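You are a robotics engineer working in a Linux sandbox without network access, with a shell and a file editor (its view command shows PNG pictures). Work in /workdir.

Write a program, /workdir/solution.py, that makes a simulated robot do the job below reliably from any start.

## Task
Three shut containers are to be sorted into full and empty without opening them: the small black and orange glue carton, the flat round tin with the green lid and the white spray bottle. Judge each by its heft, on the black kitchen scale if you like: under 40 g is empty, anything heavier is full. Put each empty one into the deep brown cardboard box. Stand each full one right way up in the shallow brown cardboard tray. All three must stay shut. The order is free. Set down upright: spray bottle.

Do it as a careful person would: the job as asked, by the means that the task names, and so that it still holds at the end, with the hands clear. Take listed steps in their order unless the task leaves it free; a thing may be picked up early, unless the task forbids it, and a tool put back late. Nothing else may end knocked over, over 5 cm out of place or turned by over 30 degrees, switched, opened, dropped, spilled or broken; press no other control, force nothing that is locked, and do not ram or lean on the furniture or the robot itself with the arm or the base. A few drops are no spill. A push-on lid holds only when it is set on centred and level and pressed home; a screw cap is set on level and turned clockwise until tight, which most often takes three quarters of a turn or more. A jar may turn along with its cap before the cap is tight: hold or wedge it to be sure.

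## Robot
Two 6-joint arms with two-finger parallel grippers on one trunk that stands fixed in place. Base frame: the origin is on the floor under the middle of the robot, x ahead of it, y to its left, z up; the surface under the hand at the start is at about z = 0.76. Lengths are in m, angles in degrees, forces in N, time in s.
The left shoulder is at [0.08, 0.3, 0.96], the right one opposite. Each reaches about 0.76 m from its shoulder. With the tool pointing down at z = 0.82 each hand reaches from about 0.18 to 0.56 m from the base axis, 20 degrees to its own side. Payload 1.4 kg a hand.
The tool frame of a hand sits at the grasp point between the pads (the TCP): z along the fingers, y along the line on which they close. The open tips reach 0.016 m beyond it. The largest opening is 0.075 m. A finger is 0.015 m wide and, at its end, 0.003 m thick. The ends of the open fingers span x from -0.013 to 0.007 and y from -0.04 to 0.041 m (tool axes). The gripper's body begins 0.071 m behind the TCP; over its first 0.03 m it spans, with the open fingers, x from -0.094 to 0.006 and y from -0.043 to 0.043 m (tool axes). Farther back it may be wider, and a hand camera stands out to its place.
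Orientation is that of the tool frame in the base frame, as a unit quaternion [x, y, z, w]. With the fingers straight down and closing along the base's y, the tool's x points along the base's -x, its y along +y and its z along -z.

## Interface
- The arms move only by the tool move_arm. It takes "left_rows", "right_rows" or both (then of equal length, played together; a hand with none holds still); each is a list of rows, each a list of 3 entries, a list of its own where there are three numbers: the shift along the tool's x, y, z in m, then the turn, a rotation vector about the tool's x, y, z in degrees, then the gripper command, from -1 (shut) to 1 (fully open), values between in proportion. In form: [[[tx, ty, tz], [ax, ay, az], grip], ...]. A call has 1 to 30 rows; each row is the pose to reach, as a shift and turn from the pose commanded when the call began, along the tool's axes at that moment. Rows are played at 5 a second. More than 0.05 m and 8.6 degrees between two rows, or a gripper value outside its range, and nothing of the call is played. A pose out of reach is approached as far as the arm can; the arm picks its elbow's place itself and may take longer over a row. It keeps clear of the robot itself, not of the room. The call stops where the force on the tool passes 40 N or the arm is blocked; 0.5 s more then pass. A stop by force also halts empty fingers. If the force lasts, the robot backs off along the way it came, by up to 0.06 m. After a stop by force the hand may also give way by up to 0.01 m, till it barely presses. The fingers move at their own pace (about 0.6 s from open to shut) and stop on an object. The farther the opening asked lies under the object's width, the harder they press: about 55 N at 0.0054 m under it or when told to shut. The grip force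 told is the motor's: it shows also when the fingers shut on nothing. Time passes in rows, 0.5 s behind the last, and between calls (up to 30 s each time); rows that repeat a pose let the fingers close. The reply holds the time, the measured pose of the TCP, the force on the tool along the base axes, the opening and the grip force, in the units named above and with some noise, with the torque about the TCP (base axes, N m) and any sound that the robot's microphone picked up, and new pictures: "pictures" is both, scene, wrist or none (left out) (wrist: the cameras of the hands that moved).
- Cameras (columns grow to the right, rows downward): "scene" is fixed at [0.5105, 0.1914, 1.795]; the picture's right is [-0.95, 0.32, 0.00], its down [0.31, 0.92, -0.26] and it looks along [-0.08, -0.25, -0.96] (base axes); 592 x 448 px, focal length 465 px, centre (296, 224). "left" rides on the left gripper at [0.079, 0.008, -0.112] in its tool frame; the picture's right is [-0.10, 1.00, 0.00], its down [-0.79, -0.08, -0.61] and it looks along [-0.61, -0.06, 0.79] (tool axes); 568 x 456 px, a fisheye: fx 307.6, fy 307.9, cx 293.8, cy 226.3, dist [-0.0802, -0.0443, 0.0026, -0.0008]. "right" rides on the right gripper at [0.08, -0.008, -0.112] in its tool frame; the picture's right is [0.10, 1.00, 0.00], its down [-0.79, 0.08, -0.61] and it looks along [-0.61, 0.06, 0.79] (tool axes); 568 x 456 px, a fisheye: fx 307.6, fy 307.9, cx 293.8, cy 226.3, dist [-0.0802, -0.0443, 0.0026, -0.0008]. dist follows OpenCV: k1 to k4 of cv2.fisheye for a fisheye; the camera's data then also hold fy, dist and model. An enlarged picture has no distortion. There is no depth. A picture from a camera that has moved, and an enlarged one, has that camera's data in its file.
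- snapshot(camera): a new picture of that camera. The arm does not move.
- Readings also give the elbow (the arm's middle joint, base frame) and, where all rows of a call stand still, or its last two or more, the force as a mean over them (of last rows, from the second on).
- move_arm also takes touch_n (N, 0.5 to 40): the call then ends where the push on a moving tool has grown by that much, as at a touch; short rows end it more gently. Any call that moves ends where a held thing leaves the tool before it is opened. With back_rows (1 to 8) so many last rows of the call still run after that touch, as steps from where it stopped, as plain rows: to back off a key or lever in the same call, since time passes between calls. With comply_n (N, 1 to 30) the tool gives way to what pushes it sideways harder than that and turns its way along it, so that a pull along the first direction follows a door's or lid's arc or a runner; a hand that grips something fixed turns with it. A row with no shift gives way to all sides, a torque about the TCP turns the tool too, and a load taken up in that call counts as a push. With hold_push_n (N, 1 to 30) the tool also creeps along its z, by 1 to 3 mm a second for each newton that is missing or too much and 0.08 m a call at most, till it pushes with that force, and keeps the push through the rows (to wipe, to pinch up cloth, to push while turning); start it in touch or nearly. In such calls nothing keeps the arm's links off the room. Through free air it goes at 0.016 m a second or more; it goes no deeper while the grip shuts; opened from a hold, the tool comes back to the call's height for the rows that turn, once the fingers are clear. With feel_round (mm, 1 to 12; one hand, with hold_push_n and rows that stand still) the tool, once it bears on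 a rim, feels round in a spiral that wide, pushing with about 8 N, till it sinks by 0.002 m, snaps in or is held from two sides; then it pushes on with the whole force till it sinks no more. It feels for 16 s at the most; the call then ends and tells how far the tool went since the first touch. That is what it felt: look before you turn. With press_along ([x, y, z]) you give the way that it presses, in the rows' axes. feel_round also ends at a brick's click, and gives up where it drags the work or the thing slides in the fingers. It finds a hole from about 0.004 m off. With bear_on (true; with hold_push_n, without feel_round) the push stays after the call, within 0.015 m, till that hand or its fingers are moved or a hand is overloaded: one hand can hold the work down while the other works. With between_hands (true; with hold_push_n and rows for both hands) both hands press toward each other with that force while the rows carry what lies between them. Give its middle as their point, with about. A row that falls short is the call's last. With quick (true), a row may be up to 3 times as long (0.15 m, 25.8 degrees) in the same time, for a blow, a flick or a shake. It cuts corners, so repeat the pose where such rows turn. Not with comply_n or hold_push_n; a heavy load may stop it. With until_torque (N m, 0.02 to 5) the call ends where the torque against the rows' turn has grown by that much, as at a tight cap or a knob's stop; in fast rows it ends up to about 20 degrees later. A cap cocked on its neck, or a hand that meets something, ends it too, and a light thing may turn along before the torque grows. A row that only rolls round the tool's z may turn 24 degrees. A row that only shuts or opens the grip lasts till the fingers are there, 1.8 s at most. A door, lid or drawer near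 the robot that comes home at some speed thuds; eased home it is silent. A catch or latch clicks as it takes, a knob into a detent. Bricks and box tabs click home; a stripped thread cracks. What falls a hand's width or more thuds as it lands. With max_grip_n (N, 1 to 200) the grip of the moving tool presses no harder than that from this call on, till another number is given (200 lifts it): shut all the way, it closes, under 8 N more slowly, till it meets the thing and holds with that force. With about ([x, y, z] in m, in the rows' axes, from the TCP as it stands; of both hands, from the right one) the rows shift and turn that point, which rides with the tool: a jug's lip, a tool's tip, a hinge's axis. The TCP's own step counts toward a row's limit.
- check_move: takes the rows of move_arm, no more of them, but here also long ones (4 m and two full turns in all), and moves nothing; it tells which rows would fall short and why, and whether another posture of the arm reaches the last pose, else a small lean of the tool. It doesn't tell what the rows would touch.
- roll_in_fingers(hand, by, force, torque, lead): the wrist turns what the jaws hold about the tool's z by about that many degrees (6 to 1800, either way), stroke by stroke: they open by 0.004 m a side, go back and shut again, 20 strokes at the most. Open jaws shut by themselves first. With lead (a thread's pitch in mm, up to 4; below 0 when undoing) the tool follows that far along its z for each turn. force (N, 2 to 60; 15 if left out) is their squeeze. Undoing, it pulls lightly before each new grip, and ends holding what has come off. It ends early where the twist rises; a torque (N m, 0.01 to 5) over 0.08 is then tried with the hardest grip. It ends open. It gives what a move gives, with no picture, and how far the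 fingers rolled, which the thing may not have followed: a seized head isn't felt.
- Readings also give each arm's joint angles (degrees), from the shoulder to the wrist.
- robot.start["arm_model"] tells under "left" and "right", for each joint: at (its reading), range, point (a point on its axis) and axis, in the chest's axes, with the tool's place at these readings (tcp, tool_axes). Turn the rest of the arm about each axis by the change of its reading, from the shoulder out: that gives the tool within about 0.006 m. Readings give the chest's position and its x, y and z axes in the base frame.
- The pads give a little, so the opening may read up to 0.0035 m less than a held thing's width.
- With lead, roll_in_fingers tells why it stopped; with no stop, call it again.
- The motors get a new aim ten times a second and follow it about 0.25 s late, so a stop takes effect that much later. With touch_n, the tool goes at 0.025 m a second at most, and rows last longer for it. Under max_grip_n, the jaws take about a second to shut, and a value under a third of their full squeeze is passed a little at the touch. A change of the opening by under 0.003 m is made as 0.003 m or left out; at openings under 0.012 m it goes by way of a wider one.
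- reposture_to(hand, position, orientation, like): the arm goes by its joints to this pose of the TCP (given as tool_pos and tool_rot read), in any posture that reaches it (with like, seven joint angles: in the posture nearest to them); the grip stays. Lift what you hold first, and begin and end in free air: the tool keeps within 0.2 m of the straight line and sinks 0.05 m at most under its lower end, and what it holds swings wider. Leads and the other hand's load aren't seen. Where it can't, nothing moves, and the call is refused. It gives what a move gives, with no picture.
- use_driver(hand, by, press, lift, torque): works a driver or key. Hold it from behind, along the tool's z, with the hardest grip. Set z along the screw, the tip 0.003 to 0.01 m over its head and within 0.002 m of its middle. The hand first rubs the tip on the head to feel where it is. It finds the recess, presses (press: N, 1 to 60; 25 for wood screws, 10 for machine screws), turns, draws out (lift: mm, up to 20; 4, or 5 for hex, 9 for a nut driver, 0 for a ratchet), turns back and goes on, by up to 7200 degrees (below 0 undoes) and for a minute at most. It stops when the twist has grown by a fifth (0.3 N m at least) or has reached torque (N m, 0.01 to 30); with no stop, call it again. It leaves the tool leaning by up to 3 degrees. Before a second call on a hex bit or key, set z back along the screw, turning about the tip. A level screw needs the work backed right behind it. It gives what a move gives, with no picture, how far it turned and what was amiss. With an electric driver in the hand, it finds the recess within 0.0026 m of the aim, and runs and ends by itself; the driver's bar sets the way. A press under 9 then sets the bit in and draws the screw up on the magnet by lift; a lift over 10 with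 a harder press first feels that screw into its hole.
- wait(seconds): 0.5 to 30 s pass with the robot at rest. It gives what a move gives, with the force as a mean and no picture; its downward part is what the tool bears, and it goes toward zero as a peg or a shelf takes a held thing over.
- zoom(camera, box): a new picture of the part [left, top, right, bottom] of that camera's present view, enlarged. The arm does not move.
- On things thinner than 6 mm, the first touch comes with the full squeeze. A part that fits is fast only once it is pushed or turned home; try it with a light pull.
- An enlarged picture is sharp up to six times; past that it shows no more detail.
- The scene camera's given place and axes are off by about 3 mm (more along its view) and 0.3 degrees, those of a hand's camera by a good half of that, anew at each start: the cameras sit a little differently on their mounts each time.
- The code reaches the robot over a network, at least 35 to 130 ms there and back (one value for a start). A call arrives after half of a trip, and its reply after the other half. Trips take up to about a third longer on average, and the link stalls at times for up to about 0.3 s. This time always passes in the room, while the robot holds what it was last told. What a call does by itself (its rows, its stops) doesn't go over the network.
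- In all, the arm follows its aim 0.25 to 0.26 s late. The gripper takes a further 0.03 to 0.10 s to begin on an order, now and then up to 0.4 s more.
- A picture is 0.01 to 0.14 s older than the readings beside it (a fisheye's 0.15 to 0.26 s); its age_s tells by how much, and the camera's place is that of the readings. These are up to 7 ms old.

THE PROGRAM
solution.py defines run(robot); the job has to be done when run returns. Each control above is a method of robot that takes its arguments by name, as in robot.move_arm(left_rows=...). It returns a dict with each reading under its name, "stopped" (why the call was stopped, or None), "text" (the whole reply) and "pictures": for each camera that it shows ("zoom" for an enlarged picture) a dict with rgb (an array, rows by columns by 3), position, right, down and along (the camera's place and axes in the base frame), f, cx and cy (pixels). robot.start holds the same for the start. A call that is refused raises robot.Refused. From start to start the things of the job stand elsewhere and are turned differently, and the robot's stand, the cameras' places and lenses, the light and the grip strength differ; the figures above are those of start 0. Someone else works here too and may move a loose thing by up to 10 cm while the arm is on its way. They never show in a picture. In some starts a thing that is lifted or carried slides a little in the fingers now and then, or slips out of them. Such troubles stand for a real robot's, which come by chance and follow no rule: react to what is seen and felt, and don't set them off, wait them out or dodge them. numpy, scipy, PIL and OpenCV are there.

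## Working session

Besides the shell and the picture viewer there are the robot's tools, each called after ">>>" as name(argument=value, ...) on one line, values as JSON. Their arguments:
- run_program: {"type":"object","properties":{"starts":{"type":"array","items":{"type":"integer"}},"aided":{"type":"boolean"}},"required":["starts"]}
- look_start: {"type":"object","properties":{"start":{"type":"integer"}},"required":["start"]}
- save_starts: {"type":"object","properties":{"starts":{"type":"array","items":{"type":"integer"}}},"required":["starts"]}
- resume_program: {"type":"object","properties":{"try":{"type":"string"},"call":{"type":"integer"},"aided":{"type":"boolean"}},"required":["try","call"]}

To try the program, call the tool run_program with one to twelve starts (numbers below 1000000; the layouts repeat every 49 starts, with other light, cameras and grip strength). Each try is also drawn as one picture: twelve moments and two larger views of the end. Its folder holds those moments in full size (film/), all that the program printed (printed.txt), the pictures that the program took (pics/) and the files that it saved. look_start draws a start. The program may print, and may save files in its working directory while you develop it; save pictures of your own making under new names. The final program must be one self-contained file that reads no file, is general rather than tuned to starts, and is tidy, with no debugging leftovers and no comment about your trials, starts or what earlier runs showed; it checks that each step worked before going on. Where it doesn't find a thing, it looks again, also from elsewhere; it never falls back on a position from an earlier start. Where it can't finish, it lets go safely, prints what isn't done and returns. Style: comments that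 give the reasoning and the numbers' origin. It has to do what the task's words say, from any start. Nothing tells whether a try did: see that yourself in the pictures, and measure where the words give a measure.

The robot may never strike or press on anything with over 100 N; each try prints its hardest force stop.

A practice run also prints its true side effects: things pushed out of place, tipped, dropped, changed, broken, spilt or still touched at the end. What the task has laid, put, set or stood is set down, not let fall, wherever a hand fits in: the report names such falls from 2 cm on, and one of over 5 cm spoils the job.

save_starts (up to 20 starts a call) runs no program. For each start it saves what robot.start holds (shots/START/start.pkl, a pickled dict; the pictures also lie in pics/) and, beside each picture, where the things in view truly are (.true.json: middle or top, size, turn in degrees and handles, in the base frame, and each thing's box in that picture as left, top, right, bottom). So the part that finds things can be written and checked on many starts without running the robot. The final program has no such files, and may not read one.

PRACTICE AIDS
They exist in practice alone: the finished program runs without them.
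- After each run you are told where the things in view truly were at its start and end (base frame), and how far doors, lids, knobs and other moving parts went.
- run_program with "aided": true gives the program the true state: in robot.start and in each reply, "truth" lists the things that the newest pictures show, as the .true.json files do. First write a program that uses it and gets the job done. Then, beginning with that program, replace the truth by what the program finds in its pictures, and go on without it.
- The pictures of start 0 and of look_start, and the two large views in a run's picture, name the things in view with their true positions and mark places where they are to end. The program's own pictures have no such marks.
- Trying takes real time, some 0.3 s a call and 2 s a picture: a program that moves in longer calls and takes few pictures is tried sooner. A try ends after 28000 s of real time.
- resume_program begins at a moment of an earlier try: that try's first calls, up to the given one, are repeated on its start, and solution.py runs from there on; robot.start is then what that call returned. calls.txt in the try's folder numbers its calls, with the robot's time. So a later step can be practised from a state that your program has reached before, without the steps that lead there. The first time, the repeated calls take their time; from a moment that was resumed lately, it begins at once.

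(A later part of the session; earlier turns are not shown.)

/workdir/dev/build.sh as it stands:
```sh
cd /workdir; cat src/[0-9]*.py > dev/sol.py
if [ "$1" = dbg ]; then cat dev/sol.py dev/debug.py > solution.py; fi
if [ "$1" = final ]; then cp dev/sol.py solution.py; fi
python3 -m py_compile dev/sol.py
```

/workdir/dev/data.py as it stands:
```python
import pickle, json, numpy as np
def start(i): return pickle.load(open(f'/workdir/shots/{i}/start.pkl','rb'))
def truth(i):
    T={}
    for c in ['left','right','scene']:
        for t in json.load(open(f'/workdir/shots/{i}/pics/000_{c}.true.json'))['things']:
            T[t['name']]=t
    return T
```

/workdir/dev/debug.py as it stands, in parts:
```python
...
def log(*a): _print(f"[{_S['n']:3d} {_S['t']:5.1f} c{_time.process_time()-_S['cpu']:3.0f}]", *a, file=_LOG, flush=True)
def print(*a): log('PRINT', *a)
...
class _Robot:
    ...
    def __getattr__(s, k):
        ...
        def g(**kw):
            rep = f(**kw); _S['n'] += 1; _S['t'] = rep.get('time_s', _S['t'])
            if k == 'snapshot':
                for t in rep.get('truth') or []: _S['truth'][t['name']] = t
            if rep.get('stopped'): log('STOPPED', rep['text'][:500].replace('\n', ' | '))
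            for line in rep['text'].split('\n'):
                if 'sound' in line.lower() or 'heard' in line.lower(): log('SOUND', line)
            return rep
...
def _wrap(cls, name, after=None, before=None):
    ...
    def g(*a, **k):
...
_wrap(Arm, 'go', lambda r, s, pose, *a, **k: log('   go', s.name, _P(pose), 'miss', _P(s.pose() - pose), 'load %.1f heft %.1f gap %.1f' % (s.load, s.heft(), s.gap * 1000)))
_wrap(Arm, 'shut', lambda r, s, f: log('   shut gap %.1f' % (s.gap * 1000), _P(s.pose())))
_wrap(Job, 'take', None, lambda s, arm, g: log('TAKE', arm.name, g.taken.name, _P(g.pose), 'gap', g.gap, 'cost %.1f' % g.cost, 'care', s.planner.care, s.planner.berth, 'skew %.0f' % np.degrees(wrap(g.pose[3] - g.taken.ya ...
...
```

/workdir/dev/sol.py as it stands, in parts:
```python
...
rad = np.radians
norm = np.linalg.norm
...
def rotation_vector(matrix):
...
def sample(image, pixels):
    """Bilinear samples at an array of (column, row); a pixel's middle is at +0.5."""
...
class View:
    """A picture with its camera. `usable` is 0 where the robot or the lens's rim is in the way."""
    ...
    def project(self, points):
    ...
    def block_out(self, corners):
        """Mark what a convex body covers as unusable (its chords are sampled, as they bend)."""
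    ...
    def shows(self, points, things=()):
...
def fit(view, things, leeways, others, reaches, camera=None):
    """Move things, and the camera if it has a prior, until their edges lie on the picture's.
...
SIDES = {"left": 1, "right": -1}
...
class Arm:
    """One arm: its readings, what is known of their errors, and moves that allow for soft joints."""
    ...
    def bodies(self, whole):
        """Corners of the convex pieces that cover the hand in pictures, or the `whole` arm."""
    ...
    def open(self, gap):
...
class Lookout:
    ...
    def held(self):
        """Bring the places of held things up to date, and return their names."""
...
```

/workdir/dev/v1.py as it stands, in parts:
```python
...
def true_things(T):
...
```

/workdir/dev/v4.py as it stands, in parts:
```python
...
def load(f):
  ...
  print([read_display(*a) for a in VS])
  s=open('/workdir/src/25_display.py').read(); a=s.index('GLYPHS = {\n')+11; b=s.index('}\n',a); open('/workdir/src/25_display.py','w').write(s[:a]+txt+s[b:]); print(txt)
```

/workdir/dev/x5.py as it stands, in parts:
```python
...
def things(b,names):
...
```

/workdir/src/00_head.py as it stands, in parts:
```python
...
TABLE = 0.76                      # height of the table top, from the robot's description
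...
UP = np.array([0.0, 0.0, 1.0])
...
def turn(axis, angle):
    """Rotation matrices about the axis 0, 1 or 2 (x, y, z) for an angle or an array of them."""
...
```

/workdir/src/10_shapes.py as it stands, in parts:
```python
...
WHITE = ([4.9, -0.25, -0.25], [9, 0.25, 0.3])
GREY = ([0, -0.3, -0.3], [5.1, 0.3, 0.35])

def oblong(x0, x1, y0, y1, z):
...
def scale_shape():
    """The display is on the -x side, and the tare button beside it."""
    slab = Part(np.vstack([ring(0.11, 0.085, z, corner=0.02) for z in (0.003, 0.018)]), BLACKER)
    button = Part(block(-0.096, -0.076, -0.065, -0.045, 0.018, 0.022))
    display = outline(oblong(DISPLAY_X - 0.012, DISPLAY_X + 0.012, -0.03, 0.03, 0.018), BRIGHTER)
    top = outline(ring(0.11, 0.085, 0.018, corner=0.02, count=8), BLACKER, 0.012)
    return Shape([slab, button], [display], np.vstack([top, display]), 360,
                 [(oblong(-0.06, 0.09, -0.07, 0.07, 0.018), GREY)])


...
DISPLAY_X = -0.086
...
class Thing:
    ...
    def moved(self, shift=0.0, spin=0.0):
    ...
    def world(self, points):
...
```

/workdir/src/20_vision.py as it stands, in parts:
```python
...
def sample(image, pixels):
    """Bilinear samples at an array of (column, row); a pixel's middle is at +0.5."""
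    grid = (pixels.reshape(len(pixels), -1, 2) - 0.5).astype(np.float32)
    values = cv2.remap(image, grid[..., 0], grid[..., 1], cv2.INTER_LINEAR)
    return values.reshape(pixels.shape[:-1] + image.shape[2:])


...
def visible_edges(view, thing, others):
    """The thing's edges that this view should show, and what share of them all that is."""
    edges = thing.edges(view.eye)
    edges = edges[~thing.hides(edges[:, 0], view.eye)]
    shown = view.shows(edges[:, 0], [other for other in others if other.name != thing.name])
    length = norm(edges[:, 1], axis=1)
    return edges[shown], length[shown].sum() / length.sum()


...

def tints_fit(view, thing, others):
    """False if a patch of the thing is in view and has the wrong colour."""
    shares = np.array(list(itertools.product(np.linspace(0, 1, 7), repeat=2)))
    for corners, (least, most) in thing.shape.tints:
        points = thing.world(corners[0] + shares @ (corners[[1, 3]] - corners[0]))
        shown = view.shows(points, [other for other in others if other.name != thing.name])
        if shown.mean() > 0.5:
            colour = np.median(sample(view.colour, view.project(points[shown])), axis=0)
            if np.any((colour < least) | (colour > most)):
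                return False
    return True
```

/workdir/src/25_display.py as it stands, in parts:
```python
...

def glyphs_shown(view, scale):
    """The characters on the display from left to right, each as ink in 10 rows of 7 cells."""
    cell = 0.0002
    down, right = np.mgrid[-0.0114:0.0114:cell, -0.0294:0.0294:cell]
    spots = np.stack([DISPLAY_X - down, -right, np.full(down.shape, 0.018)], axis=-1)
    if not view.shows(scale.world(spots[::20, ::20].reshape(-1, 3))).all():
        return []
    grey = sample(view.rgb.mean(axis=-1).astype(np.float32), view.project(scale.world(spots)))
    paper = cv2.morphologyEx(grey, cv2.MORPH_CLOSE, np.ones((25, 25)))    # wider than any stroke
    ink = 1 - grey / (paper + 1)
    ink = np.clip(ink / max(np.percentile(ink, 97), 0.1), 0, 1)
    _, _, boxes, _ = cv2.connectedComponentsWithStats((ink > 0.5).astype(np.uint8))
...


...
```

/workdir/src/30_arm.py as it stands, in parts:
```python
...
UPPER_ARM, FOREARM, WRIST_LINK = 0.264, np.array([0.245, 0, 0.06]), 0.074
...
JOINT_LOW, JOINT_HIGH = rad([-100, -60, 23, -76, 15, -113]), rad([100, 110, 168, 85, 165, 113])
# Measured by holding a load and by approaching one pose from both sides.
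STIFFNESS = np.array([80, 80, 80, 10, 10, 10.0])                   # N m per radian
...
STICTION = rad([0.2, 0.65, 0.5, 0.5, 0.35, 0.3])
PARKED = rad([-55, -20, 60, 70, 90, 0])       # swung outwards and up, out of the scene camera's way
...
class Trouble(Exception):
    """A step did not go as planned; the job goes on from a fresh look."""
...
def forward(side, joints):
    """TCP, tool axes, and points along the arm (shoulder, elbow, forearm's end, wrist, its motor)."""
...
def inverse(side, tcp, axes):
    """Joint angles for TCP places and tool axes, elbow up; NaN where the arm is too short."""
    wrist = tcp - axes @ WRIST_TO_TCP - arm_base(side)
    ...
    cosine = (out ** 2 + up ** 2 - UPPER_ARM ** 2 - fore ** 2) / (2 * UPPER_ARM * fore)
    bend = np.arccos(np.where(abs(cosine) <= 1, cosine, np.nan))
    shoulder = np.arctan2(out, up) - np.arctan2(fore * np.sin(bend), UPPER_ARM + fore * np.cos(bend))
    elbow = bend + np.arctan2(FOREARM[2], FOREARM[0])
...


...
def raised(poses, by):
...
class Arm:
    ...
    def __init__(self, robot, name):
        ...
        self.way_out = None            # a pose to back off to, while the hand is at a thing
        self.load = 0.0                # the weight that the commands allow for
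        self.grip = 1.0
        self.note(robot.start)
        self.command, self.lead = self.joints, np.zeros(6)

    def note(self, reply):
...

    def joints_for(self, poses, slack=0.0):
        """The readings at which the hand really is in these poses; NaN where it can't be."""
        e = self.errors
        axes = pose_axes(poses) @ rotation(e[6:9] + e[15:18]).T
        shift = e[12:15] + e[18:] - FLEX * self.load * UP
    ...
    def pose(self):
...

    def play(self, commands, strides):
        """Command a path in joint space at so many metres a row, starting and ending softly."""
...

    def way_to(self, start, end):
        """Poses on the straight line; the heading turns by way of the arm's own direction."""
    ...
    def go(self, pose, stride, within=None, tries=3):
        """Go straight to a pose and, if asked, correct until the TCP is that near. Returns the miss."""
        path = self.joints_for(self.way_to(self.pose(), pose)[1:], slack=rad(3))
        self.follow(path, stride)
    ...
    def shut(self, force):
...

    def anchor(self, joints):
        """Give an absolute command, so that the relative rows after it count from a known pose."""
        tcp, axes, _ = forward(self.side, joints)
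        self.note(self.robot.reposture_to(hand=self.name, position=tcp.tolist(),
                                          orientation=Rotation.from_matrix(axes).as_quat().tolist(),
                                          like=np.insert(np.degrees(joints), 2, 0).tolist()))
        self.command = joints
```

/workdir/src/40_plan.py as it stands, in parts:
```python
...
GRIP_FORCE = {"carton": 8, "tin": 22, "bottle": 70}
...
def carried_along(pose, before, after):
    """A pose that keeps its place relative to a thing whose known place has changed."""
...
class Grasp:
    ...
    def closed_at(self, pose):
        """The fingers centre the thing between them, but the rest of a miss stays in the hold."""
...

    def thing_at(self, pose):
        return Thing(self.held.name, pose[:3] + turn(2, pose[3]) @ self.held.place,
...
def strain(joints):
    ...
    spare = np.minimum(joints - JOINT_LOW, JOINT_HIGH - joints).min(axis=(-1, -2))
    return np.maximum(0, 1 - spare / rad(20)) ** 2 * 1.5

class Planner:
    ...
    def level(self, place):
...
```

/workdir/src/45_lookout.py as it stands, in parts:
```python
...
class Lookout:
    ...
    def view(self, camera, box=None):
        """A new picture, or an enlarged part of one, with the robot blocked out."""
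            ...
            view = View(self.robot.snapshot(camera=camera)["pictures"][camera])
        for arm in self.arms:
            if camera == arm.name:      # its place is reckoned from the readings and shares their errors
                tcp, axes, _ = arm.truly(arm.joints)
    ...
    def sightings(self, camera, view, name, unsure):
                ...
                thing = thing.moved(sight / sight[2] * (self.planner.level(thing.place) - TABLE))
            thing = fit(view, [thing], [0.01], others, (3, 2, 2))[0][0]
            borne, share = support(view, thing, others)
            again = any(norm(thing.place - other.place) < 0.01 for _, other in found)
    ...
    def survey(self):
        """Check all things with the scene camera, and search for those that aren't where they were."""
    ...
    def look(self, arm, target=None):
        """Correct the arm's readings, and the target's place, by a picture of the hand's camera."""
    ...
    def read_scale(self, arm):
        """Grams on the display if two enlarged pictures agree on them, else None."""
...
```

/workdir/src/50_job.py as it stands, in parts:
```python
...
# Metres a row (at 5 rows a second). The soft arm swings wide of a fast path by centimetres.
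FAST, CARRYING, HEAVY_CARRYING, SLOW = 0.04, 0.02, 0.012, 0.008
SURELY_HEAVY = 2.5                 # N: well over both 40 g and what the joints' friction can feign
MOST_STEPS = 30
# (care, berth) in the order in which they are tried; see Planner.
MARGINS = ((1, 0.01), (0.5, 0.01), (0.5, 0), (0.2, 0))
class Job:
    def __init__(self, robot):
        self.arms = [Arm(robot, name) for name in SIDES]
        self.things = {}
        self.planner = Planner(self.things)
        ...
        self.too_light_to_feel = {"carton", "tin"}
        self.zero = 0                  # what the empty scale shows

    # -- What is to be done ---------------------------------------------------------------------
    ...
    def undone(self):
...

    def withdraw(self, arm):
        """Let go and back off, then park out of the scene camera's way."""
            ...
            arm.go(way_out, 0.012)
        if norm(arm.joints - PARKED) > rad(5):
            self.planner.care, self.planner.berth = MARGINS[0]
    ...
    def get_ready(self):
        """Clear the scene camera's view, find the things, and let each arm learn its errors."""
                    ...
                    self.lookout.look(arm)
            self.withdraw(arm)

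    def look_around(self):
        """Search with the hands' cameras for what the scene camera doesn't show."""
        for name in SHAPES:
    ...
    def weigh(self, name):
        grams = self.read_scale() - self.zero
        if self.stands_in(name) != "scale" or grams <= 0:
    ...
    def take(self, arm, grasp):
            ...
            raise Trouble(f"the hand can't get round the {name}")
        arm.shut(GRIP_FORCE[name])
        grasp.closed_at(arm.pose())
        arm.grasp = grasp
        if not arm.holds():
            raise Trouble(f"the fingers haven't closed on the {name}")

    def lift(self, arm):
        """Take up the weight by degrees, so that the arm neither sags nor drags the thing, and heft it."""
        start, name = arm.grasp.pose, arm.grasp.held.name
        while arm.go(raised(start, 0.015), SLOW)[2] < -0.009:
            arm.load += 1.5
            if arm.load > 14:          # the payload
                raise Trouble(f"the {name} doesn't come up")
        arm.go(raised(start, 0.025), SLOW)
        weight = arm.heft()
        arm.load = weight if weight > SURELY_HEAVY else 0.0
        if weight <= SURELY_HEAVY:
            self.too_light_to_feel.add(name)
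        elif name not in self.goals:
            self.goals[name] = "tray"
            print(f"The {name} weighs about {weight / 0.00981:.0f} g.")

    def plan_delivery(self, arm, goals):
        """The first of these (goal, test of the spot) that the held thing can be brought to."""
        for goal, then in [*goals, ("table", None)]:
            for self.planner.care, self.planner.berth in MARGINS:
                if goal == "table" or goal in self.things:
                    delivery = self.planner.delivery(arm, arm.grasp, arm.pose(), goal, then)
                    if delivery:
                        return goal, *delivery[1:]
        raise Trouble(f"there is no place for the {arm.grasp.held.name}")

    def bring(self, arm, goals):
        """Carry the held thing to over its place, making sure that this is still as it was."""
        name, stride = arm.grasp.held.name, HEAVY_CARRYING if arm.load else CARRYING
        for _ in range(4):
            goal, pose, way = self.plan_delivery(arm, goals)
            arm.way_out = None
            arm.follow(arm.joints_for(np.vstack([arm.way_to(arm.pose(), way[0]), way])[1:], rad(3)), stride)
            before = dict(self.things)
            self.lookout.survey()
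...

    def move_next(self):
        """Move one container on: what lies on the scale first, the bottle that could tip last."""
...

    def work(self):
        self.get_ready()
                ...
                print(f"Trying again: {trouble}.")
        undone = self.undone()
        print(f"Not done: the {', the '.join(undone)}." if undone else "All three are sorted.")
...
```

```bash
cd /workdir && sed -n '/LOOKAROUND/,$p' runs/015_start8/log.txt | grep -v "   go " | cut -c1-210 | head -50; ls runs/015_start8 | head -40 | tr '\n' ' '; echo; grep -n "143 " -B6 runs/015_start4/log.txt | cut -c1-200 | tail -22
```

```text
[ 39  79.8 c 17] LOOKAROUND ['box', 'scale']
[ 41  86.5 c 17] look right None dpose [0.4 1.7 3.  0.1 0.4] dthing None tray:0.86/0.61 carton:0.85/0.50 tin:0.40/1.00 
[ 41  86.5 c 18]    sightings right box [(1.59, [359.0, -247.0])]
[ 41  86.5 c 19]    sightings right scale []
[ 43  90.6 c 19] look right None dpose [ 0.1 -1.6  2.2  0.1  0. ] dthing None tray:0.73/0.98 bottle:0.66/0.73 carton:0.72/1.00 box:0.69/0.91 
[ 43  90.6 c 21]    sightings right scale []
[ 45  95.0 c 21] look right None dpose [ 0.6 -4.3 -1.2 -0.   0.3] dthing None box:0.78/0.20 
[ 45  95.0 c 22]    sightings right scale [(1.3, [428.0, -471.0])]
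[ 47 101.0 c 22] TAKE right carton [368.8  11.1 786.   20.9  10. ] gap 0.075 cost 0.2 care 1 0.01 skew 0
[ 50 109.7 c 23] look right carton dpose [ 2.2 -1.  -3.7  0.2 -0.2] dthing [ 1.4 -1.8] tray:0.74/0.69 bottle:1.00/0.12 carton:0.97/1.00 tin:0.63/0.31 box:0.55/0.12 carton[376.2  11.6 760. ]@21 err[-0.3  0.1  0.
[ 53 114.5 c 23] look right carton dpose [-0.5  1.2  0.1  0.  -0.1] dthing [0.  0.4] tray:0.83/0.71 carton:0.99/1.00 tin:0.74/0.18 carton[376.3  12.  760. ]@21 err[-0.3  0.5  0. ]@-0
[ 56 123.5 c 23]    shut gap 33.0 [370.4   7.7 783.7  20.9   9.8]
[ 58 127.1 c 23] DELIVER scale [ 422.9 -466.   801.7  -45.4    9.8] height 94 care 1 0.01
[ 61 134.7 c 23] survey tray:0.78/1.00 bottle:0.82/1.00 carton:0.00/0.00 tin:0.97/1.00 box:0.67/0.51 scale:0.00/0.00
[ 61 134.7 c 23]       carton[ 425.4 -468.5  870.3]@-45 err[ 0.5  1.4 -1.7]@-0
[ 61 134.7 c 23]       box[ 359.5 -246.5  760. ]@102 err[-1.5 -3.5  0. ]@1
[ 61 134.7 c 23]       scale[ 427.9 -471.   760. ]@180 err[-2.1 -1.   0. ]@180
[ 62 134.7 c 24] look right scale dpose [-1.4 -4.9  4.6 -0.1 -0.2] dthing [ 1.6 -2.2] carton:0.21/0.72 box:0.59/0.15 scale:0.84/0.66 scale[ 429.5 -473.2  760. ]@-180 err[-0.5 -3.2  0. ]@-180
[ 62 134.7 c 24] SETDOWN [ 424.5 -468.2  801.7  -44.9    9.8] at [ 419.  -468.4  898.6  -45.3    9.2]
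[ 70 149.9 c 24] look right carton dpose [-0.6 -0.3 -0.7 -0.1  0.2] dthing [ 0.7 -1.2] carton:0.98/1.00 box:0.91/0.13 scale:0.88/0.70 carton[ 429.4 -474.6  778. ]@-45 err[ 0.4 -3.7  0. ]@0
[ 72 153.0 c 24] look right scale dpose [-0.3 -0.8 -0.1  0.   0.2] dthing [-0.2  1.2] carton:0.62/0.84 box:1.00/0.11 scale:0.71/0.71 scale[ 429.3 -472.   760. ]@-180 err[-0.7 -2.   0. ]@-180
[ 74 153.0 c 24] read None
[ 76 156.2 c 25] look right scale dpose [-0.1 -2.1 -1.7  0.1  0.2] dthing [-0.6 -0.6] bottle:0.83/0.22 carton:0.87/0.98 tin:0.75/1.00 box:0.81/0.37 scale:0.69/0.68 scale[ 428.7 -472.6  760. ]@-179 err[-1.3 -2.6
[ 78 156.2 c 25] read None
[ 80 160.7 c 25] look right scale dpose [ 0.3  3.5  2.7 -0.1 -0.6] dthing [ 1.1 -0.6] carton:1.00/0.95 scale:0.75/0.76 scale[ 429.8 -473.2  760. ]@-180 err[-0.2 -3.2  0. ]@-180
[ 82 160.7 c 25] read None
[ 84 163.9 c 25] look right scale dpose [-0.3 -3.5 -1.4 -0.2  0.5] dthing [-0.3  0.4] carton:0.73/1.00 box:0.66/0.24 scale:0.74/0.78 scale[ 429.6 -472.7  760. ]@-180 err[-0.4 -2.7  0. ]@-180
[ 86 163.9 c 25] read None
[ 86 163.9 c 25] PRINT Trying again: the scale's display can't be read.
[ 88 166.2 c 26] look right scale dpose [-0.1 -0.2  0.4  0.1 -0. ] dthing [-0.1 -0.6] carton:0.95/0.78 box:1.00/0.11 scale:0.73/0.72 scale[ 429.5 -473.3  760. ]@-180 err[-0.5 -3.3  0. ]@-180
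[ 90 166.2 c 26] read None
[ 92 169.5 c 26] look right scale dpose [ 0.9 -0.8 -0.8  0.2 -0.2] dthing [-1.2  0.1] bottle:0.78/0.22 carton:0.94/0.94 tin:0.65/1.00 box:0.89/0.37 scale:0.70/0.68 scale[ 428.3 -473.2  760. ]@-180 err[-1.7 -3.2
[ 94 169.5 c 26] read None
[ 96 174.0 c 27] look right scale dpose [ 0.   3.5  1.9 -0.  -0.4] dthing [1.4 0.1] carton:0.97/1.00 scale:0.74/0.76 scale[ 429.7 -473.2  760. ]@-180 err[-0.3 -3.2  0. ]@-180
[ 98 174.0 c 27] read None
[100 177.1 c 27] look right scale dpose [-0.4 -3.4 -1.3 -0.1  0.4] dthing [-0.2  0.5] carton:0.71/1.00 box:0.68/0.25 scale:0.76/0.78 scale[ 429.5 -472.7  760. ]@-180 err[-0.5 -2.7  0. ]@-180
[102 177.1 c 27] read None
[102 177.1 c 27] PRINT Trying again: the scale's display can't be read.
[104 179.7 c 27] look right scale dpose [ 0.1  0.3 -0.3  0.1  0. ] dthing [-0.4 -0.5] carton:0.95/0.80 box:0.99/0.11 scale:0.67/0.71 scale[ 429.1 -473.1  760. ]@-180 err[-0.9 -3.1  0. ]@-180
[106 179.7 c 27] read None
[108 182.8 c 28] look right scale dpose [ 0.2 -0.1 -0.7  0.1 -0.3] dthing [-0.7 -0.5] bottle:0.75/0.22 carton:0.97/0.95 tin:0.75/1.00 box:0.89/0.38 scale:0.70/0.69 scale[ 428.4 -473.6  760. ]@-179 err[-1.6 -3.6
[110 182.8 c 28] read None
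[112 187.4 c 28] look right scale dpose [ 0.5  2.6  2.4 -0.  -0.2] dthing [1.3 0.4] carton:0.98/0.96 scale:0.75/0.76 scale[ 429.7 -473.2  760. ]@-180 err[-0.3 -3.2  0. ]@-180
[114 187.4 c 28] read None
[116 190.5 c 28] look right scale dpose [-1.1 -2.9 -1.2 -0.2  0.6] dthing [0.6 0.3] carton:0.67/1.00 box:0.66/0.24 scale:0.75/0.78 scale[ 430.2 -472.9  760. ]@-180 err[ 0.2 -2.9  0. ]@-180
[118 190.5 c 29] read None
[118 190.5 c 29] PRINT Trying again: the scale's display can't be read.
[120 193.0 c 29] look right scale dpose [0.2 0.2 0.  0.  0. ] dthing [-0.5 -0.7] carton:0.96/0.79 box:1.00/0.11 scale:0.73/0.70 scale[ 429.8 -473.6  760. ]@180 err[-0.2 -3.6  0. ]@180
[122 193.0 c 29] read None
[124 196.2 c 29] look right scale dpose [ 0.1  0.2 -0.8  0.2 -0.5] dthing [-1.  -0.3] bottle:0.87/0.22 carton:0.95/1.00 tin:0.82/1.00 box:0.89/0.37 scale:0.70/0.68 scale[ 428.7 -473.8  760. ]@-180 err[-1.3 -3.8
calls.txt film film.png log.txt o019_scene.jpg o021_left.jpg o024_left.jpg o027_left.jpg o032_right.jpg o034_right.jpg o036_right.jpg o039_scene.jpg o041_right.jpg o043_right.jpg o045_right.jpg o050_right.jpg o053_right.jpg o061_scene.jpg o062_right.jpg o070_right.jpg o072_right.jpg o076_right.jpg o080_right.jpg o084_right.jpg o088_right.jpg o092_right.jpg o096_right.jpg o100_right.jpg o104_right.jpg o108_right.jpg o112_right.jpg o116_right.jpg o120_right.jpg o124_right.jpg o128_right.jpg o132_right.jpg o136_right.jpg o140_right.jpg o144_right.jpg o148_right.jpg 
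110-[135 267.0 c 34]    go right [509.  184.7 842.7  53.1  45.2] miss [-0.6 -0.3 -3.   0.  -0.2] load 0.0 heft -0.1 gap 74.9
111-[136 267.0 c 34] look right tin dpose [-0.9  0.7 -0.9 -0.  -0.1] dthing [ 2.5 -0.8] tray:0.90/0.88 bottle:0.87/0.42 tin:0.90/1.00 tin[517.3 191.5 764. ]@14 err[-0.7  8.5  0. ]@0
112-[140 278.1 c 34] survey tray:0.88/1.00 box:0.90/1.00 scale:0.54/0.85 bottle:0.82/1.00 tin:0.53/1.00 carton:0.86/1.00
113-[140 278.1 c 34]       tray[502.2 240.2 760. ]@104 err[-2.8  5.2  0. ]@-0
114-[140 278.1 c 34]       tin[517.3 191.5 764. ]@14 err[-0.7  8.5  0. ]@0
115-[140 278.1 c 35] TAKE right carton [491.8 -15.2 786.   65.1  10. ] gap 0.075 cost 1.7 care 1 0.01 skew 0
116:[143 287.1 c 35] look right carton dpose [ 1.4 -1.6 -2.5 -0.2  1.4] dthing [ 1.5 -0.2] tray:0.11/0.13 box:0.98/0.28 bottle:0.40/0.13 tin:0.00/0.12 carton:0.99/1.00 carton[496.   -9.5 760. ]@66 err
117:[143 287.1 c 35] PRINT Trying again: the right arm can't reach along its way.
118:[143 287.1 c 35] PRINT Trying again: the right arm can't reach along its way.
```

```bash
cd /workdir && cat dev/mont.py; python3 dev/mont.py 2>/dev/null; python3 - <<'EOF'
import cv2,numpy as np
ims=[cv2.resize(cv2.imread(f'/workdir/runs/015_start8/{n}.jpg'),(568,456)) for n in ('o045_right','o072_right')]
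cv2.imwrite('/workdir/dev/m.png',np.hstack(ims))
EOF
grep -c . runs/015_start8/calls.txt; ls runs/015_start8/pics | head -50 | tr '\n' ' '; python3 - <<'EOF'
import json,glob
for i in range(49):
    for f in glob.glob(f'/workdir/shots/{i}/pics/*scene.true.json'):
        T=json.load(open(f)); T=T if isinstance(T,list) else T.get('things',T)
        print(i,[(round(t['centre'][0],2),round(t['centre'][1],2),t['yaw']) for t in T if t['name']=='kitchen scale'],end='; ')
EOF
```

```text
import sys, cv2, numpy as np
def mont(files,out,cols=3,scale=1.0,labels=None):
    ims=[cv2.imread(f) if isinstance(f,str) else f for f in files]
    h=max(i.shape[0] for i in ims); w=max(i.shape[1] for i in ims)
    rows=(len(ims)+cols-1)//cols
    M=np.zeros((rows*h,cols*w,3),np.uint8)
    for k,i in enumerate(ims):
        i=i.copy()
        if labels: cv2.putText(i,str(labels[k]),(4,16),0,0.55,(0,255,255),2)
        M[k//cols*h:k//cols*h+i.shape[0],k%cols*w:k%cols*w+i.shape[1]]=i
    if scale!=1: M=cv2.resize(M,None,fx=scale,fy=scale,interpolation=cv2.INTER_AREA if scale<1 else cv2.INTER_CUBIC)
    cv2.imwrite(out,M)
if __name__=='__main__':
    mont(sys.argv[4:],sys.argv[1],int(sys.argv[2]),float(sys.argv[3]),[f.split('/')[-1][:-4] for f in sys.argv[4:]])
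534
000_left.json 000_left.png 000_right.json 000_right.png 000_scene.json 000_scene.png 010_scene.json 010_scene.png 011_zoom.json 011_zoom.png 012_zoom.json 012_zoom.png 013_zoom.json 013_zoom.png 014_zoom.json 014_zoom.png 015_zoom.json 015_zoom.png 016_zoom.json 016_zoom.png 017_zoom.json 017_zoom.png 018_zoom.json 018_zoom.png 020_zoom.json 020_zoom.png 021_zoom.json 021_zoom.png 022_zoom.json 022_zoom.png 025_left.json 025_left.png 029_left.json 029_left.png 034_left.json 034_left.png 041_right.json 041_right.png 044_right.json 044_right.png 046_right.json 046_right.png 050_scene.json 050_scene.png 053_right.json 053_right.png 055_right.json 055_right.png 058_right.json 058_right.png 0 [(0.53, -0.52, -90.0)]; 1 [(0.48, -0.47, -90.0)]; 2 [(0.53, -0.52, -90.0)]; 3 [(0.48, -0.52, -90.0)]; 4 [(0.53, -0.47, -90.0)]; 5 [(0.53, -0.47, -90.0)]; 6 [(0.43, -0.47, -90.0)]; 7 [(0.48, -0.42, -90.0)]; 8 [(0.43, -0.47, -90.0)]; 9 [(0.53, -0.42, -90.0)]; 10 [(0.53, -0.52, -90.0)]; 11 [(0.48, -0.42, -90.0)]; 12 [(0.53, -0.52, -90.0)]; 13 [(0.48, -0.47, -90.0)]; 14 [(0.58, -0.47, -90.0)]; 15 [(0.43, -0.47, -90.0)]; 16 [(0.48, -0.47, -90.0)]; 17 [(0.48, -0.47, -90.0)]; 18 [(0.48, -0.52, -90.0)]; 19 [(0.48, -0.47, -90.0)]; 20 [(0.43, -0.42, -90.0)]; 21 [(0.48, -0.52, -90.0)]; 22 [(0.48, -0.42, -90.0)]; 23 [(0.48, -0.47, -90.0)]; 24 [(0.53, -0.47, -90.0)]; 25 [(0.43, -0.52, -90.0)]; 26 [(0.53, -0.52, -90.0)]; 27 [(0.48, -0.47, -90.0)]; 28 [(0.48, -0.52, -90.0)]; 29 [(0.58, -0.47, -90.0)]; 30 [(0.48, -0.47, -90.0)]; 31 [(0.53, -0.52, -90.0)]; 32 [(0.53, -0.42, -90.0)]; 33 [(0.53, -0.47, -90.0)]; 34 [(0.48, -0.47, -90.0)]; 35 [(0.48, -0.52, -90.0)]; 36 [(0.48, -0.47, -90.0)]; 37 [(0.53, -0.47, -90.0)]; 38 [(0.48, -0.52, -90.0)]; 39 [(0.48, -0.47, -90.0)]; 40 [(0.53, -0.52, -90.0)]; 41 [(0.48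, -0.52, -90.0)]; 42 [(0.48, -0.47, -90.0)]; 43 [(0.48, -0.52, -90.0)]; 44 [(0.43, -0.47, -90.0)]; 45 [(0.48, -0.52, -90.0)]; 46 [(0.48, -0.47, -90.0)]; 47 [(0.48, -0.47, -90.0)]; 48 [(0.43, -0.52, -90.0)]; 
```

View /workdir/dev/m.png

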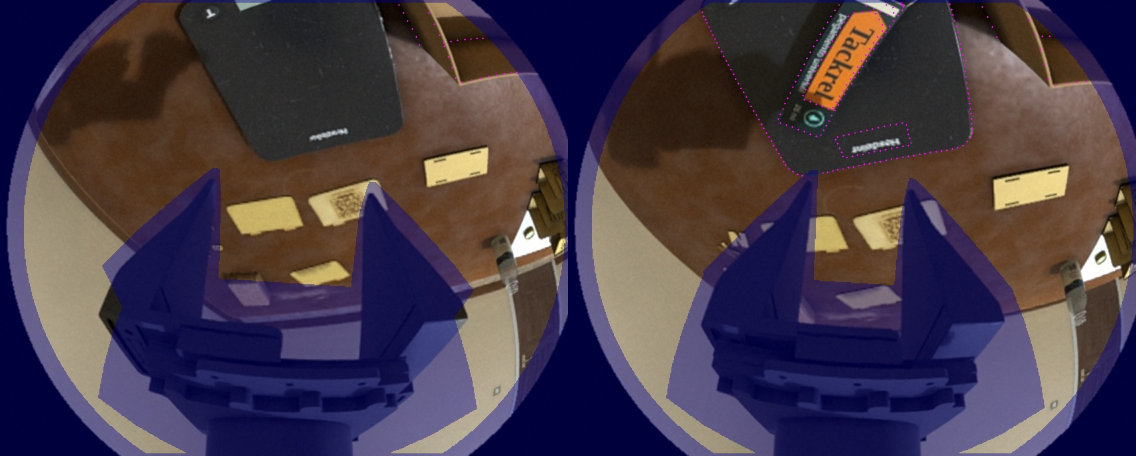

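```bash
cd /workdir && python3 - <<'EOF'
import re
def sub(f,a,b,n=1):
    s=open(f).read(); assert s.count(a)>=1,(f,a); open(f,'w').write(s.replace(a,b) if n==0 else s.replace(a,b,n))
A='src/30_arm.py'
sub(A,'''# Measured by holding a load''','''RESERVE = rad(3)                   # of that room, what a move may use up once it is under way
# Measured by holding a load''')
sub(A,'''    """Joint angles for TCP places and tool axes, elbow up; NaN where the arm is too short."""''',
'''    """Joint angles for TCP places and tool axes, elbow up.

    Where the arm is up to a centimetre too short it reaches as far as it can; beyond that, NaN.
    """''')
sub(A,'''    bend = np.arccos(np.where(abs(cosine) <= 1, cosine, np.nan))
''','''    bend = np.where(np.hypot(out, up) < UPPER_ARM + fore + 0.01, np.arccos(cosine.clip(-1, 0.99)), np.nan)
''')
s=open(A).read()
i=s.index('    def play(self'); j=s.index('    def way_to(')
s=s[:i]+'''    def check(self, reply):
        """Note what a move has led to, and raise Trouble if it was stopped or the thing is gone."""
        self.note(reply)
        slipped = self.grasp and not self.holds()
        if slipped or reply["stopped"]:
            self.bear(0.0 if slipped else self.load)
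            self.anchor(self.joints - self.load * self.sag(self.joints))      # a stop changes the command
            raise Trouble(f"the {self.grasp.held.name} has slipped out" if slipped
                          else f"the {self.name} arm was {reply['stopped']}")

    def holds(self):
        return self.grasp is not None and self.gap > self.grasp.width / 2

    def bear(self, load):
        self.load, self.trim = load, np.zeros(6)

    def play(self, commands, strides):
        """Command a path in joint space at so many metres a row, starting and ending softly."""
        commands = np.vstack([self.command, commands])
        tcp, axes, _ = forward(self.side, commands)
        turned = norm(rotation_vector(axes[1:] @ np.swapaxes(axes[:-1], 1, 2)), axis=1)
        # 3.3 radians to the metre keep a 4 cm stride under the limit of 8.6 degrees a row.
        steps = np.maximum(norm(np.diff(tcp, axis=0), axis=1), turned / 3.3)
        way = np.r_[0, np.cumsum(steps / strides + 1e-9)]
        count = int(way[-1]) + 3
        pace = np.minimum(1, np.minimum(np.arange(1, count + 1), np.arange(count, 0, -1)) / 2.9)
        marks = np.r_[np.cumsum(pace) / pace.sum() * way[-1], way[-1]]
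        stations = np.stack([np.interp(marks, way, angles) for angles in commands.T], axis=1)
        for part in np.array_split(stations, -(-len(stations) // 30)):
            origin, frame, _ = forward(self.side, self.command)
            tcp, axes, _ = forward(self.side, part)
            rows = [[shift.tolist(), np.degrees(spin).tolist(), self.grip]
                    for shift, spin in zip((tcp - origin) @ frame, rotation_vector(frame.T @ axes))]
            reply = self.robot.move_arm(**{self.name + "_rows": rows})
            self.command = part[-1]
            self.check(reply)

    def creep(self, joints, learning=0.5):
        """One short step with a heavy thing in hand; what it misses by is made up in the next.

        Under 7 N the hand hangs some 8 cm and 15 degrees below its command. move_arm takes such a
        lag for a blockage and then lets the load sink, so these steps go by the joints instead.
        """
        friction = STICTION * (1 + 0.07 * self.load)          # it grows by half under 7 N
        self.lead = friction * np.clip((joints - self.joints) / rad(0.3), -1, 1)
        self.check(self.anchor(joints + self.lead + self.trim - self.load * self.sag(joints)))
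        self.trim = self.trim + learning * (joints - self.joints)

    def follow(self, path, strides, trim=0.0):
        """Follow a joint path, leading each joint by its stiction."""
        path = np.atleast_2d(path)
        if np.isnan(path).any():
            raise Trouble(f"the {self.name} arm can't reach along its way")
        if self.load:
            for joints in path:
                self.creep(joints)
                if norm(forward(self.side, joints)[0] - self.tcp) > 0.03:
                    self.bear(self.load)
                    raise Trouble(f"the {self.grasp.held.name} has met something")
        else:
            leans = [np.zeros(6)]
            for move in np.diff(np.vstack([self.joints, path]), axis=0):
                leans.append(np.clip(leans[-1] + move / rad(0.2), -1, 1))
            self.lead = STICTION * leans[-1]
            self.play(path + STICTION * leans[1:] + trim, strides)

    def heft(self):
        """The weight that hangs from the hand, judged by how far the joints have given way."""
        sag, given = self.sag(self.joints) / STICTION, (self.joints - self.command + self.lead) / STICTION
        return sag @ given / (sag @ sag)

    def relax(self):
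        """Hand the load over to what it stands on, by drawing the command back to where the hand is."""
        steps = np.linspace(self.command, self.joints, 2 + int(self.load / 2))[1:]
        self.bear(0.0)
        for joints in steps:
            self.check(self.anchor(joints))

'''+s[j:]
i=s.index('    def anchor(')
s=s[:i]+'''    def anchor(self, joints):
        """Give an absolute command; the relative rows after it then count from a known pose."""
        tcp, axes, _ = forward(self.side, joints)
        reply = self.robot.reposture_to(hand=self.name, position=tcp.tolist(),
                                        orientation=Rotation.from_matrix(axes).as_quat().tolist(),
                                        like=np.insert(np.degrees(joints), 2, 0).tolist())
        self.note(reply)
        self.command = joints
        return reply

'''
open(A,'w').write(s)
sub(A,'''        self.load = 0.0                # the weight that the commands allow for
''','''        self.load = 0.0                # the weight that the commands allow for
        self.trim = np.zeros(6)        # and what they add to that, learnt on the way
''')
sub(A,'''    def joints_for(self, poses, slack=0.0):
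        """The readings at which the hand really is in these poses; NaN where it can't be."""
        e = self.errors
''','''    def joints_for(self, poses, slack=0.0):
        """The readings at which the hand really is in these poses; NaN where it can't be."""
        e, slack = self.errors, max(slack, RESERVE if self.grasp else 0.0)
''')
sub(A,"[1:], slack=rad(3))","[1:], RESERVE)")

V='src/20_vision.py'
sub(V,'''    grid = (pixels.reshape(len(pixels), -1, 2) - 0.5).astype(np.float32)
''','''    if not pixels.size:
        return np.zeros(pixels.shape[:-1] + image.shape[2:])
    grid = (pixels.reshape(len(pixels), -1, 2) - 0.5).astype(np.float32)
''')
sub(V,"length[shown].sum() / length.sum()","length[shown].sum() / (length.sum() + 1e-9)")
S='src/10_shapes.py'
sub(S,'''                 [(oblong(-0.06, 0.09, -0.07, 0.07, 0.018), GREY)])''',
'''                 [(oblong(-0.06, 0.09, -0.07, 0.07, 0.018), GREY),
                  (oblong(DISPLAY_X - 0.009, DISPLAY_X + 0.009, -0.027, 0.027, 0.018), PALE)])''')
sub(S,"GREY = (","PALE = ([4.6, -0.4, -0.3], [9, 0.25, 0.45])\nGREY = (")
EOF
cat dev/v1.py | head -40; cat dev/v5.py
```

```text
import sys,time; sys.path.insert(0,'/workdir/dev')
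from sol import *
from data import start,truth
NAMES={'box':'packing box','tray':'box lid','scale':'kitchen scale','bottle':'spray bottle','carton':'glue box','tin':'tin lid'}
def true_things(T):
    out={}
    for n,m in NAMES.items():
        if m not in T: continue
        t=T[m]; yaw=rad(t['yaw']); p=np.array([*t['centre'][:2],t['foot_top_z'][0]])
        if n=='carton': p=p+turn(2,yaw)@[.007,0,0]
        if n=='bottle': p=p+turn(2,yaw)@[.003,0,0]
        if n=='scale': yaw+=np.pi/2
        if n=='tin': p[2]-=.009; yaw=0
        out[n]=Thing(n,p,yaw)
    return out
def draw(view,things,scale=2,others=None):
    im=cv2.resize(view.rgb[...,::-1],None,fx=scale,fy=scale,interpolation=cv2.INTER_CUBIC)
    for t in things:
        e,_=visible_edges(view,t,things if others is None else others)
        for u in view.project(e[:,0]): cv2.circle(im,(int(u[0]*scale),int(u[1]*scale)),1,(255,0,255),-1)
    return im
if __name__=='__main__':
  for n in sys.argv[1].split(','):
    out=[]
    for i in range(60):
        v=View(start(i)['pictures']['scene']); TT=true_things(truth(i))
        if n not in TT: continue
        t0=time.time(); C=candidates(v,n,SHAPES[n],TABLE,(.28,.85,-.68,.55),5); good=[];bad=[]
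        for s,t in C:
            f=fit(v,[t],[.01],[],[3,2,2])[0][0]; su,sh=support(v,f,[])
            ok=norm((f.place-TT[n].place)[:2])<.02 and (n=='tin' or abs(wrap((f.yaw-TT[n].yaw)*2*np.pi/f.shape.period))<.3)
            (good if ok else bad).append((round(s+su,2),round(float(s),2),round(su,2),round(sh,2)))
        out.append((i,max(good) if good else (0,),max(bad) if bad else (0,)))
    out.sort(key=lambda o:o[1][0]-o[2][0]); print(n,'time',round(time.time()-t0,2),'good pct',np.percentile([o[1][0] for o in out],[10,25,50]),'bad pct',np.percentile([o[2][0] for o in out],[50,90,100]))
    for o in out[:6]: print('  ',o[0],*[float(x) for x in o[1]],'|',*[float(x) for x in o[2]])
from v1 import *
np.set_printoptions(precision=2,suppress=True,linewidth=200)
C={}
shares = np.array(list(itertools.product(np.linspace(0, 1, 7), repeat=2)))
for i in range(60):
    S=start(i); TT=true_things(truth(i)); v=View(S['pictures']['scene'])
    class F: start=S
    for n in SIDES:
        for b in Arm(F,n).bodies(True): v.block_out(b)
    O=list(TT.values())
    for n,t in TT.items():
        t=fit(v,[t],[.01],O,[4,3,2,2])[0][0]; b,sh=support(v,t,O)
        if sh>.3: C.setdefault(n,[]).append((b,sh,i))
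        if not tints_fit(v,t,O):
            print(i,n,round(b,2),round(sh,2),[np.median(sample(v.colour,v.project(t.world(c[0]+shares@(c[[1,3]]-c[0])))),axis=0) for c,_ in t.shape.tints])
for n,c in C.items(): c=np.array(sorted(c)); print(n,len(c),np.percentile(c[:,0],[10,50,90]),c[:4].tolist().__repr__()[:0],c[:4].ravel())
```

```bash
cd /workdir && export OMP_NUM_THREADS=1 OPENBLAS_NUM_THREADS=1 && sh dev/build.sh && cat > dev/v6.py <<'EOF'
from v1 import *
np.set_printoptions(precision=2,suppress=True,linewidth=200)
shares = np.array(list(itertools.product(np.linspace(0, 1, 7), repeat=2)))
G,B,D=[],[],[]
for i in range(60):
    S=start(i); TT=true_things(truth(i)); v=View(S['pictures']['scene'])
    class F: start=S
    for n in SIDES:
        for b in Arm(F,n).bodies(True): v.block_out(b)
    if 'scale' not in TT: continue
    t=fit(v,[TT['scale']],[.01],[],[4,3,2,2])[0][0]
    for L,tt,k in ((G,t,1),(B,t.moved(0,np.pi),1),(D,t,0)):
        c=t.shape.tints[k][0]; P=tt.world(c[0]+shares@(c[[1,3]]-c[0])); sh=v.shows(P)
        if sh.mean()>.5: L.append(np.median(sample(v.colour,v.project(P[sh])),axis=0))
for L in (G,B,D): print(len(L),np.percentile(L,[0,10,50,90,100],axis=0).T)
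EOF
cd dev && python3 v6.py
```

```text
10 [[ 4.22  4.36  5.    5.16  5.25]
 [-0.17 -0.14 -0.07  0.08  0.08]
 [ 0.15  0.15  0.22  0.42  0.45]]
34 [[ 3.74  3.82  3.93  4.11  4.34]
 [-0.06  0.01  0.11  0.18  0.28]
 [-0.    0.04  0.09  0.16  0.19]]
21 [[ 3.71  3.79  3.88  4.08  4.21]
 [-0.03  0.05  0.13  0.18  0.29]
 [ 0.02  0.03  0.1   0.18  0.2 ]]
```

```bash
cd /workdir && cat > dev/ed.py <<'EOF'
def sub(f,a,b,n=1):
    f='/workdir/src/'+f if '/' not in f else f
    s=open(f).read(); assert s.count(a)>=1,(f,a); open(f,'w').write(s.replace(a,b) if n==0 else s.replace(a,b,n))
def between(f,a,b,new):
    f='/workdir/src/'+f if '/' not in f else f
    s=open(f).read(); i=s.index(a); j=s.index(b,i) if b else len(s); open(f,'w').write(s[:i]+new+s[j:])
H,S,V,D,A,P,L,J='00_head.py 10_shapes.py 20_vision.py 25_display.py 30_arm.py 40_plan.py 45_lookout.py 50_job.py'.split()
EOF
cd dev && python3 - <<'EOF'
from ed import *
sub(S,''',
                  (oblong(DISPLAY_X - 0.009, DISPLAY_X + 0.009, -0.027, 0.027, 0.018), PALE)])''','])')
sub(S,"PALE = ([4.6, -0.4, -0.3], [9, 0.25, 0.45])\n","")
between(V,'def tints_fit(',None,'''def tint(view, thing, corners, others):
    """The colour of an oblong on the thing, or None if most of it is out of sight."""
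    shares = np.array(list(itertools.product(np.linspace(0, 1, 7), repeat=2)))
    points = thing.world(corners[0] + shares @ (corners[[1, 3]] - corners[0]))
    shown = view.shows(points, [other for other in others if other.name != thing.name])
    return np.median(sample(view.colour, view.project(points[shown])), axis=0) if shown.mean() > 0.5 else None


def tints_fit(view, thing, others):
    """False if a patch of the thing is in view and has the wrong colour."""
    return all((colour := tint(view, thing, corners, others)) is None or np.all((colour > least) & (colour < most))
               for corners, (least, most) in thing.shape.tints)


''')
sub(D,'def glyphs_shown(','''def right_way_round(view, scale, others):
    """The slab looks alike from both ends. The display is at the pale one, else at the hidden one."""
    def paleness(scale):
        slab, display = (tint(view, scale, oblong(x - 0.009, x + 0.009, -0.027, 0.027, 0.018), others)
                         for x in (DISPLAY_X + 0.03, DISPLAY_X))
        # The display is some 2.5 times as bright as the slab. If in doubt, a scale faces its user.
        return (0.35 if slab is None or display is None else display[0] - slab[0]) + 0.05 * np.cos(scale.yaw)
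    return max(scale, scale.moved(spin=np.pi), key=paleness)


def glyphs_shown(''')
sub(L,'''            thing = fit(view, [thing], [0.01], others, (3, 2, 2))[0][0]
''','''            if name == "scale":
                thing = right_way_round(view, thing, others)
            thing = fit(view, [thing], [0.01], others, (3, 2, 2))[0][0]
''')
sub(P,"** 2 * 1.5","** 2 * 3")
sub(P,'''    def thing_at(self, pose):''','''    def backed_off(self, pose):
        """Where the opened hand goes from this pose to get clear of the thing."""
        return pose + np.r_[turn(2, pose[3] - self.pose[3]) @ self.back[:3], 0, 0]

    def thing_at(self, pose):''')

between(J,'    def withdraw(','        if norm(arm.joints - PARKED)','''    def let_go(self, arm):
        """Open the fingers and back off."""
        if arm.grasp:
            grasp, arm.grasp = arm.grasp, None
            arm.open(grasp.release)
            arm.way_out = grasp.backed_off(arm.pose())
        if arm.way_out is not None:
            way_out, arm.way_out = arm.way_out, None
            arm.go(way_out, SLOW)

    def withdraw(self, arm):
        """Park out of the scene camera's way."""
        self.let_go(arm)
''')
sub(J,"        self.zero = 0                  # what the empty scale shows\n","")
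sub(J,"self.read_scale() - self.zero","self.read_scale()")
sub(J,"FAST, CARRYING, HEAVY_CARRYING, SLOW = 0.04, 0.02, 0.012, 0.008","FAST, CARRYING, SLOW = 0.04, 0.02, 0.008")
between(J,'        arm.shut(GRIP_FORCE','    def move_next(','''        arm.shut(GRIP_FORCE[name])
        # The pads give by up to 3.5 mm, and a thing that sits askew keeps them a little wider.
        if abs(arm.gap - grasp.width) > 0.007:
            arm.open(grasp.gap)
            raise Trouble(f"the fingers haven't closed on the {name}")
        grasp.closed_at(arm.pose())
        arm.grasp, arm.way_out = grasp, None

    def lift(self, arm):
        """Take up the weight by degrees, so that the arm neither sags nor drags the thing, and heft it."""
        start, name = arm.grasp.pose, arm.grasp.held.name
        miss = arm.go(raised(start, 0.012), SLOW)
        while miss[2] < -0.007:
            if arm.load > PAYLOAD:
                arm.relax()
                self.let_go(arm)
                raise Trouble(f"the {name} doesn't come up")
            arm.bear(arm.load + 1)
            arm.creep(arm.joints_for(raised(start, 0.008)))
            miss = arm.pose()[:3] - raised(start, 0.012)[:3]
        weight = arm.heft()
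        arm.bear(weight if weight > SURELY_HEAVY else 0.0)
        if weight <= SURELY_HEAVY:
            self.too_light_to_feel.add(name)
        elif name not in self.goals:
            self.goals[name] = "tray"
            print(f"The {name} weighs about {weight / 0.00981:.0f} g.")

    def plan_delivery(self, arm, goals):
        """(goal, pose, way) for the first of these (goal, test of the spot) that can be reached."""
        here, grasp = arm.pose(), arm.grasp
        for goal, then in [*goals, ("table", None)]:
            for self.planner.care, self.planner.berth in MARGINS:
                if goal == "table" or goal in self.things:
                    delivery = self.planner.delivery(arm, grasp, here, goal, then)
                    if delivery:
                        return goal, *delivery[1:]
        # With no other place for it, it goes back the way it came.
        return "table", grasp.pose, arm.way_to(here, np.r_[grasp.pose[:2], here[2], grasp.pose[3:]])

    def bring(self, arm, goals):
        """Carry the held thing to over its place, making sure that this is still as it was."""
        name = arm.grasp.held.name
        for _ in range(4):
            goal, pose, way = self.plan_delivery(arm, goals)
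            arm.follow(arm.joints_for(np.vstack([arm.way_to(arm.pose(), way[0])[1:], way[1:]])), CARRYING)
            before = dict(self.things)
            self.lookout.survey()
            if goal in self.things and name != "bottle":      # the bottle fills the hand camera's view
                self.lookout.look(arm, goal)
            moved = [other for other, thing in before.items() if other != name and (
                other not in self.things or norm(self.things[other].place - thing.place) > 0.008)]
            if not moved:
                return carried_along(pose, before[goal], self.things[goal]) if goal != "table" else pose
        raise Trouble("the things keep moving")

    def lower(self, arm, pose):
        """Let the held thing down until it stands, and return by how much that is too high."""
        if not arm.load:
            # Aim a little under the surface: the soft arm then rests the thing on it with about 1 N.
            return arm.go(raised(pose, -0.005), 0.005)[2] - 0.005
        # A heavy thing is felt to stand once 1.5 N of its weight have left the hand.
        weight, top = arm.heft(), arm.pose()[2] - pose[2]
        for height in np.arange(top - 0.005, -0.045, -0.005):
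            arm.creep(arm.joints_for(raised(pose, height)), learning=0)
            if arm.heft() < weight - 1.5:
                break
        return arm.pose()[2] - pose[2]

    def set_down(self, arm, pose):
        grasp, name = arm.grasp, arm.grasp.held.name
        arm.go(np.r_[pose[:2], arm.pose()[2], pose[3:]], SLOW, within=0.003, tries=2)
        arm.go(raised(pose, 0.02 if arm.load else 0.012), SLOW, within=0.004, tries=1)
        if self.lower(arm, pose) > 0.018:
            arm.go(raised(pose, 0.06), SLOW)
            raise Trouble(f"the {name} has met something on its way down")
        arm.relax()
        thing = grasp.thing_at(arm.pose())
        self.things[name] = thing.moved((self.planner.level(thing.place) - thing.place[2]) * UP)
        self.let_go(arm)
        self.lookout.look(arm, name)

''')
sub(J,"MOST_STEPS = 30","PAYLOAD = 13.7                     # N, from the robot's description\nMOST_STEPS = 30")
sub(J,'''        for arm in self.arms:
            if arm.holds():''','''        if not self.ready:
            self.get_ready()
        for arm in self.arms:
            if arm.holds():''')
sub(J,'''            self.withdraw(arm)

    def look_around''','''            self.withdraw(arm)
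        self.ready = True

    def look_around''')
sub(J,'''        self.arms = [Arm(robot, name) for name in SIDES]
''','''        self.robot, self.ready = robot, False
        self.arms = [Arm(robot, name) for name in SIDES]
''')
between(J,'    def work(','        undone = self.undone()','''    def give_up(self, arm):
        """Put back what the hand still holds, and get it clear."""
        if arm.holds():
            self.set_down(arm, self.bring(arm, []))
        self.withdraw(arm)

    def attempt(self, action, *arguments):
        """What the action returns, or True (there is more to do) if it runs into trouble."""
        try:
            return action(*arguments)
        except (Trouble, self.robot.Refused) as trouble:
            print(f"Trying again: {trouble}.")
            return True

    def work(self):
        for _ in range(MOST_STEPS):
            if not self.attempt(self.step):
                break
        for arm in self.arms:
            for _ in range(3):
                if not self.attempt(self.give_up, arm):
                    break
''')
EOF
cd .. && python3 - <<'EOF'
s=open('dev/debug.py').read()
s=s.replace("_wrap(Arm, 'shut'","""def _creep(r, s, q, learning=.5):
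    t = s.grasp.thing_at(s.pose()); p, a, _ = forward(s.side, q)
    log('      creep', (t.place - [0, 0, TABLE]) * 1000, 'miss', (s.tcp - p) * 1000, np.degrees(s.joints - q)[1:4], 'load %.1f heft %.1f gap %.1f' % (s.load, s.heft(), s.gap * 1000))
_wrap(Arm, 'creep', _creep)
_wrap(Job, 'lower', lambda r, *a: log('LOWERED %.1f' % (r * 1000)))
_wrap(Arm, 'shut'""")
s=s.replace("log('STOPPED', rep['text'][:500].replace('\\n', ' | '))","log('STOPPED', rep['stopped'])")
open('dev/debug.py','w').write(s)
EOF
sh dev/build.sh dbg
```

```text
(no output)
```

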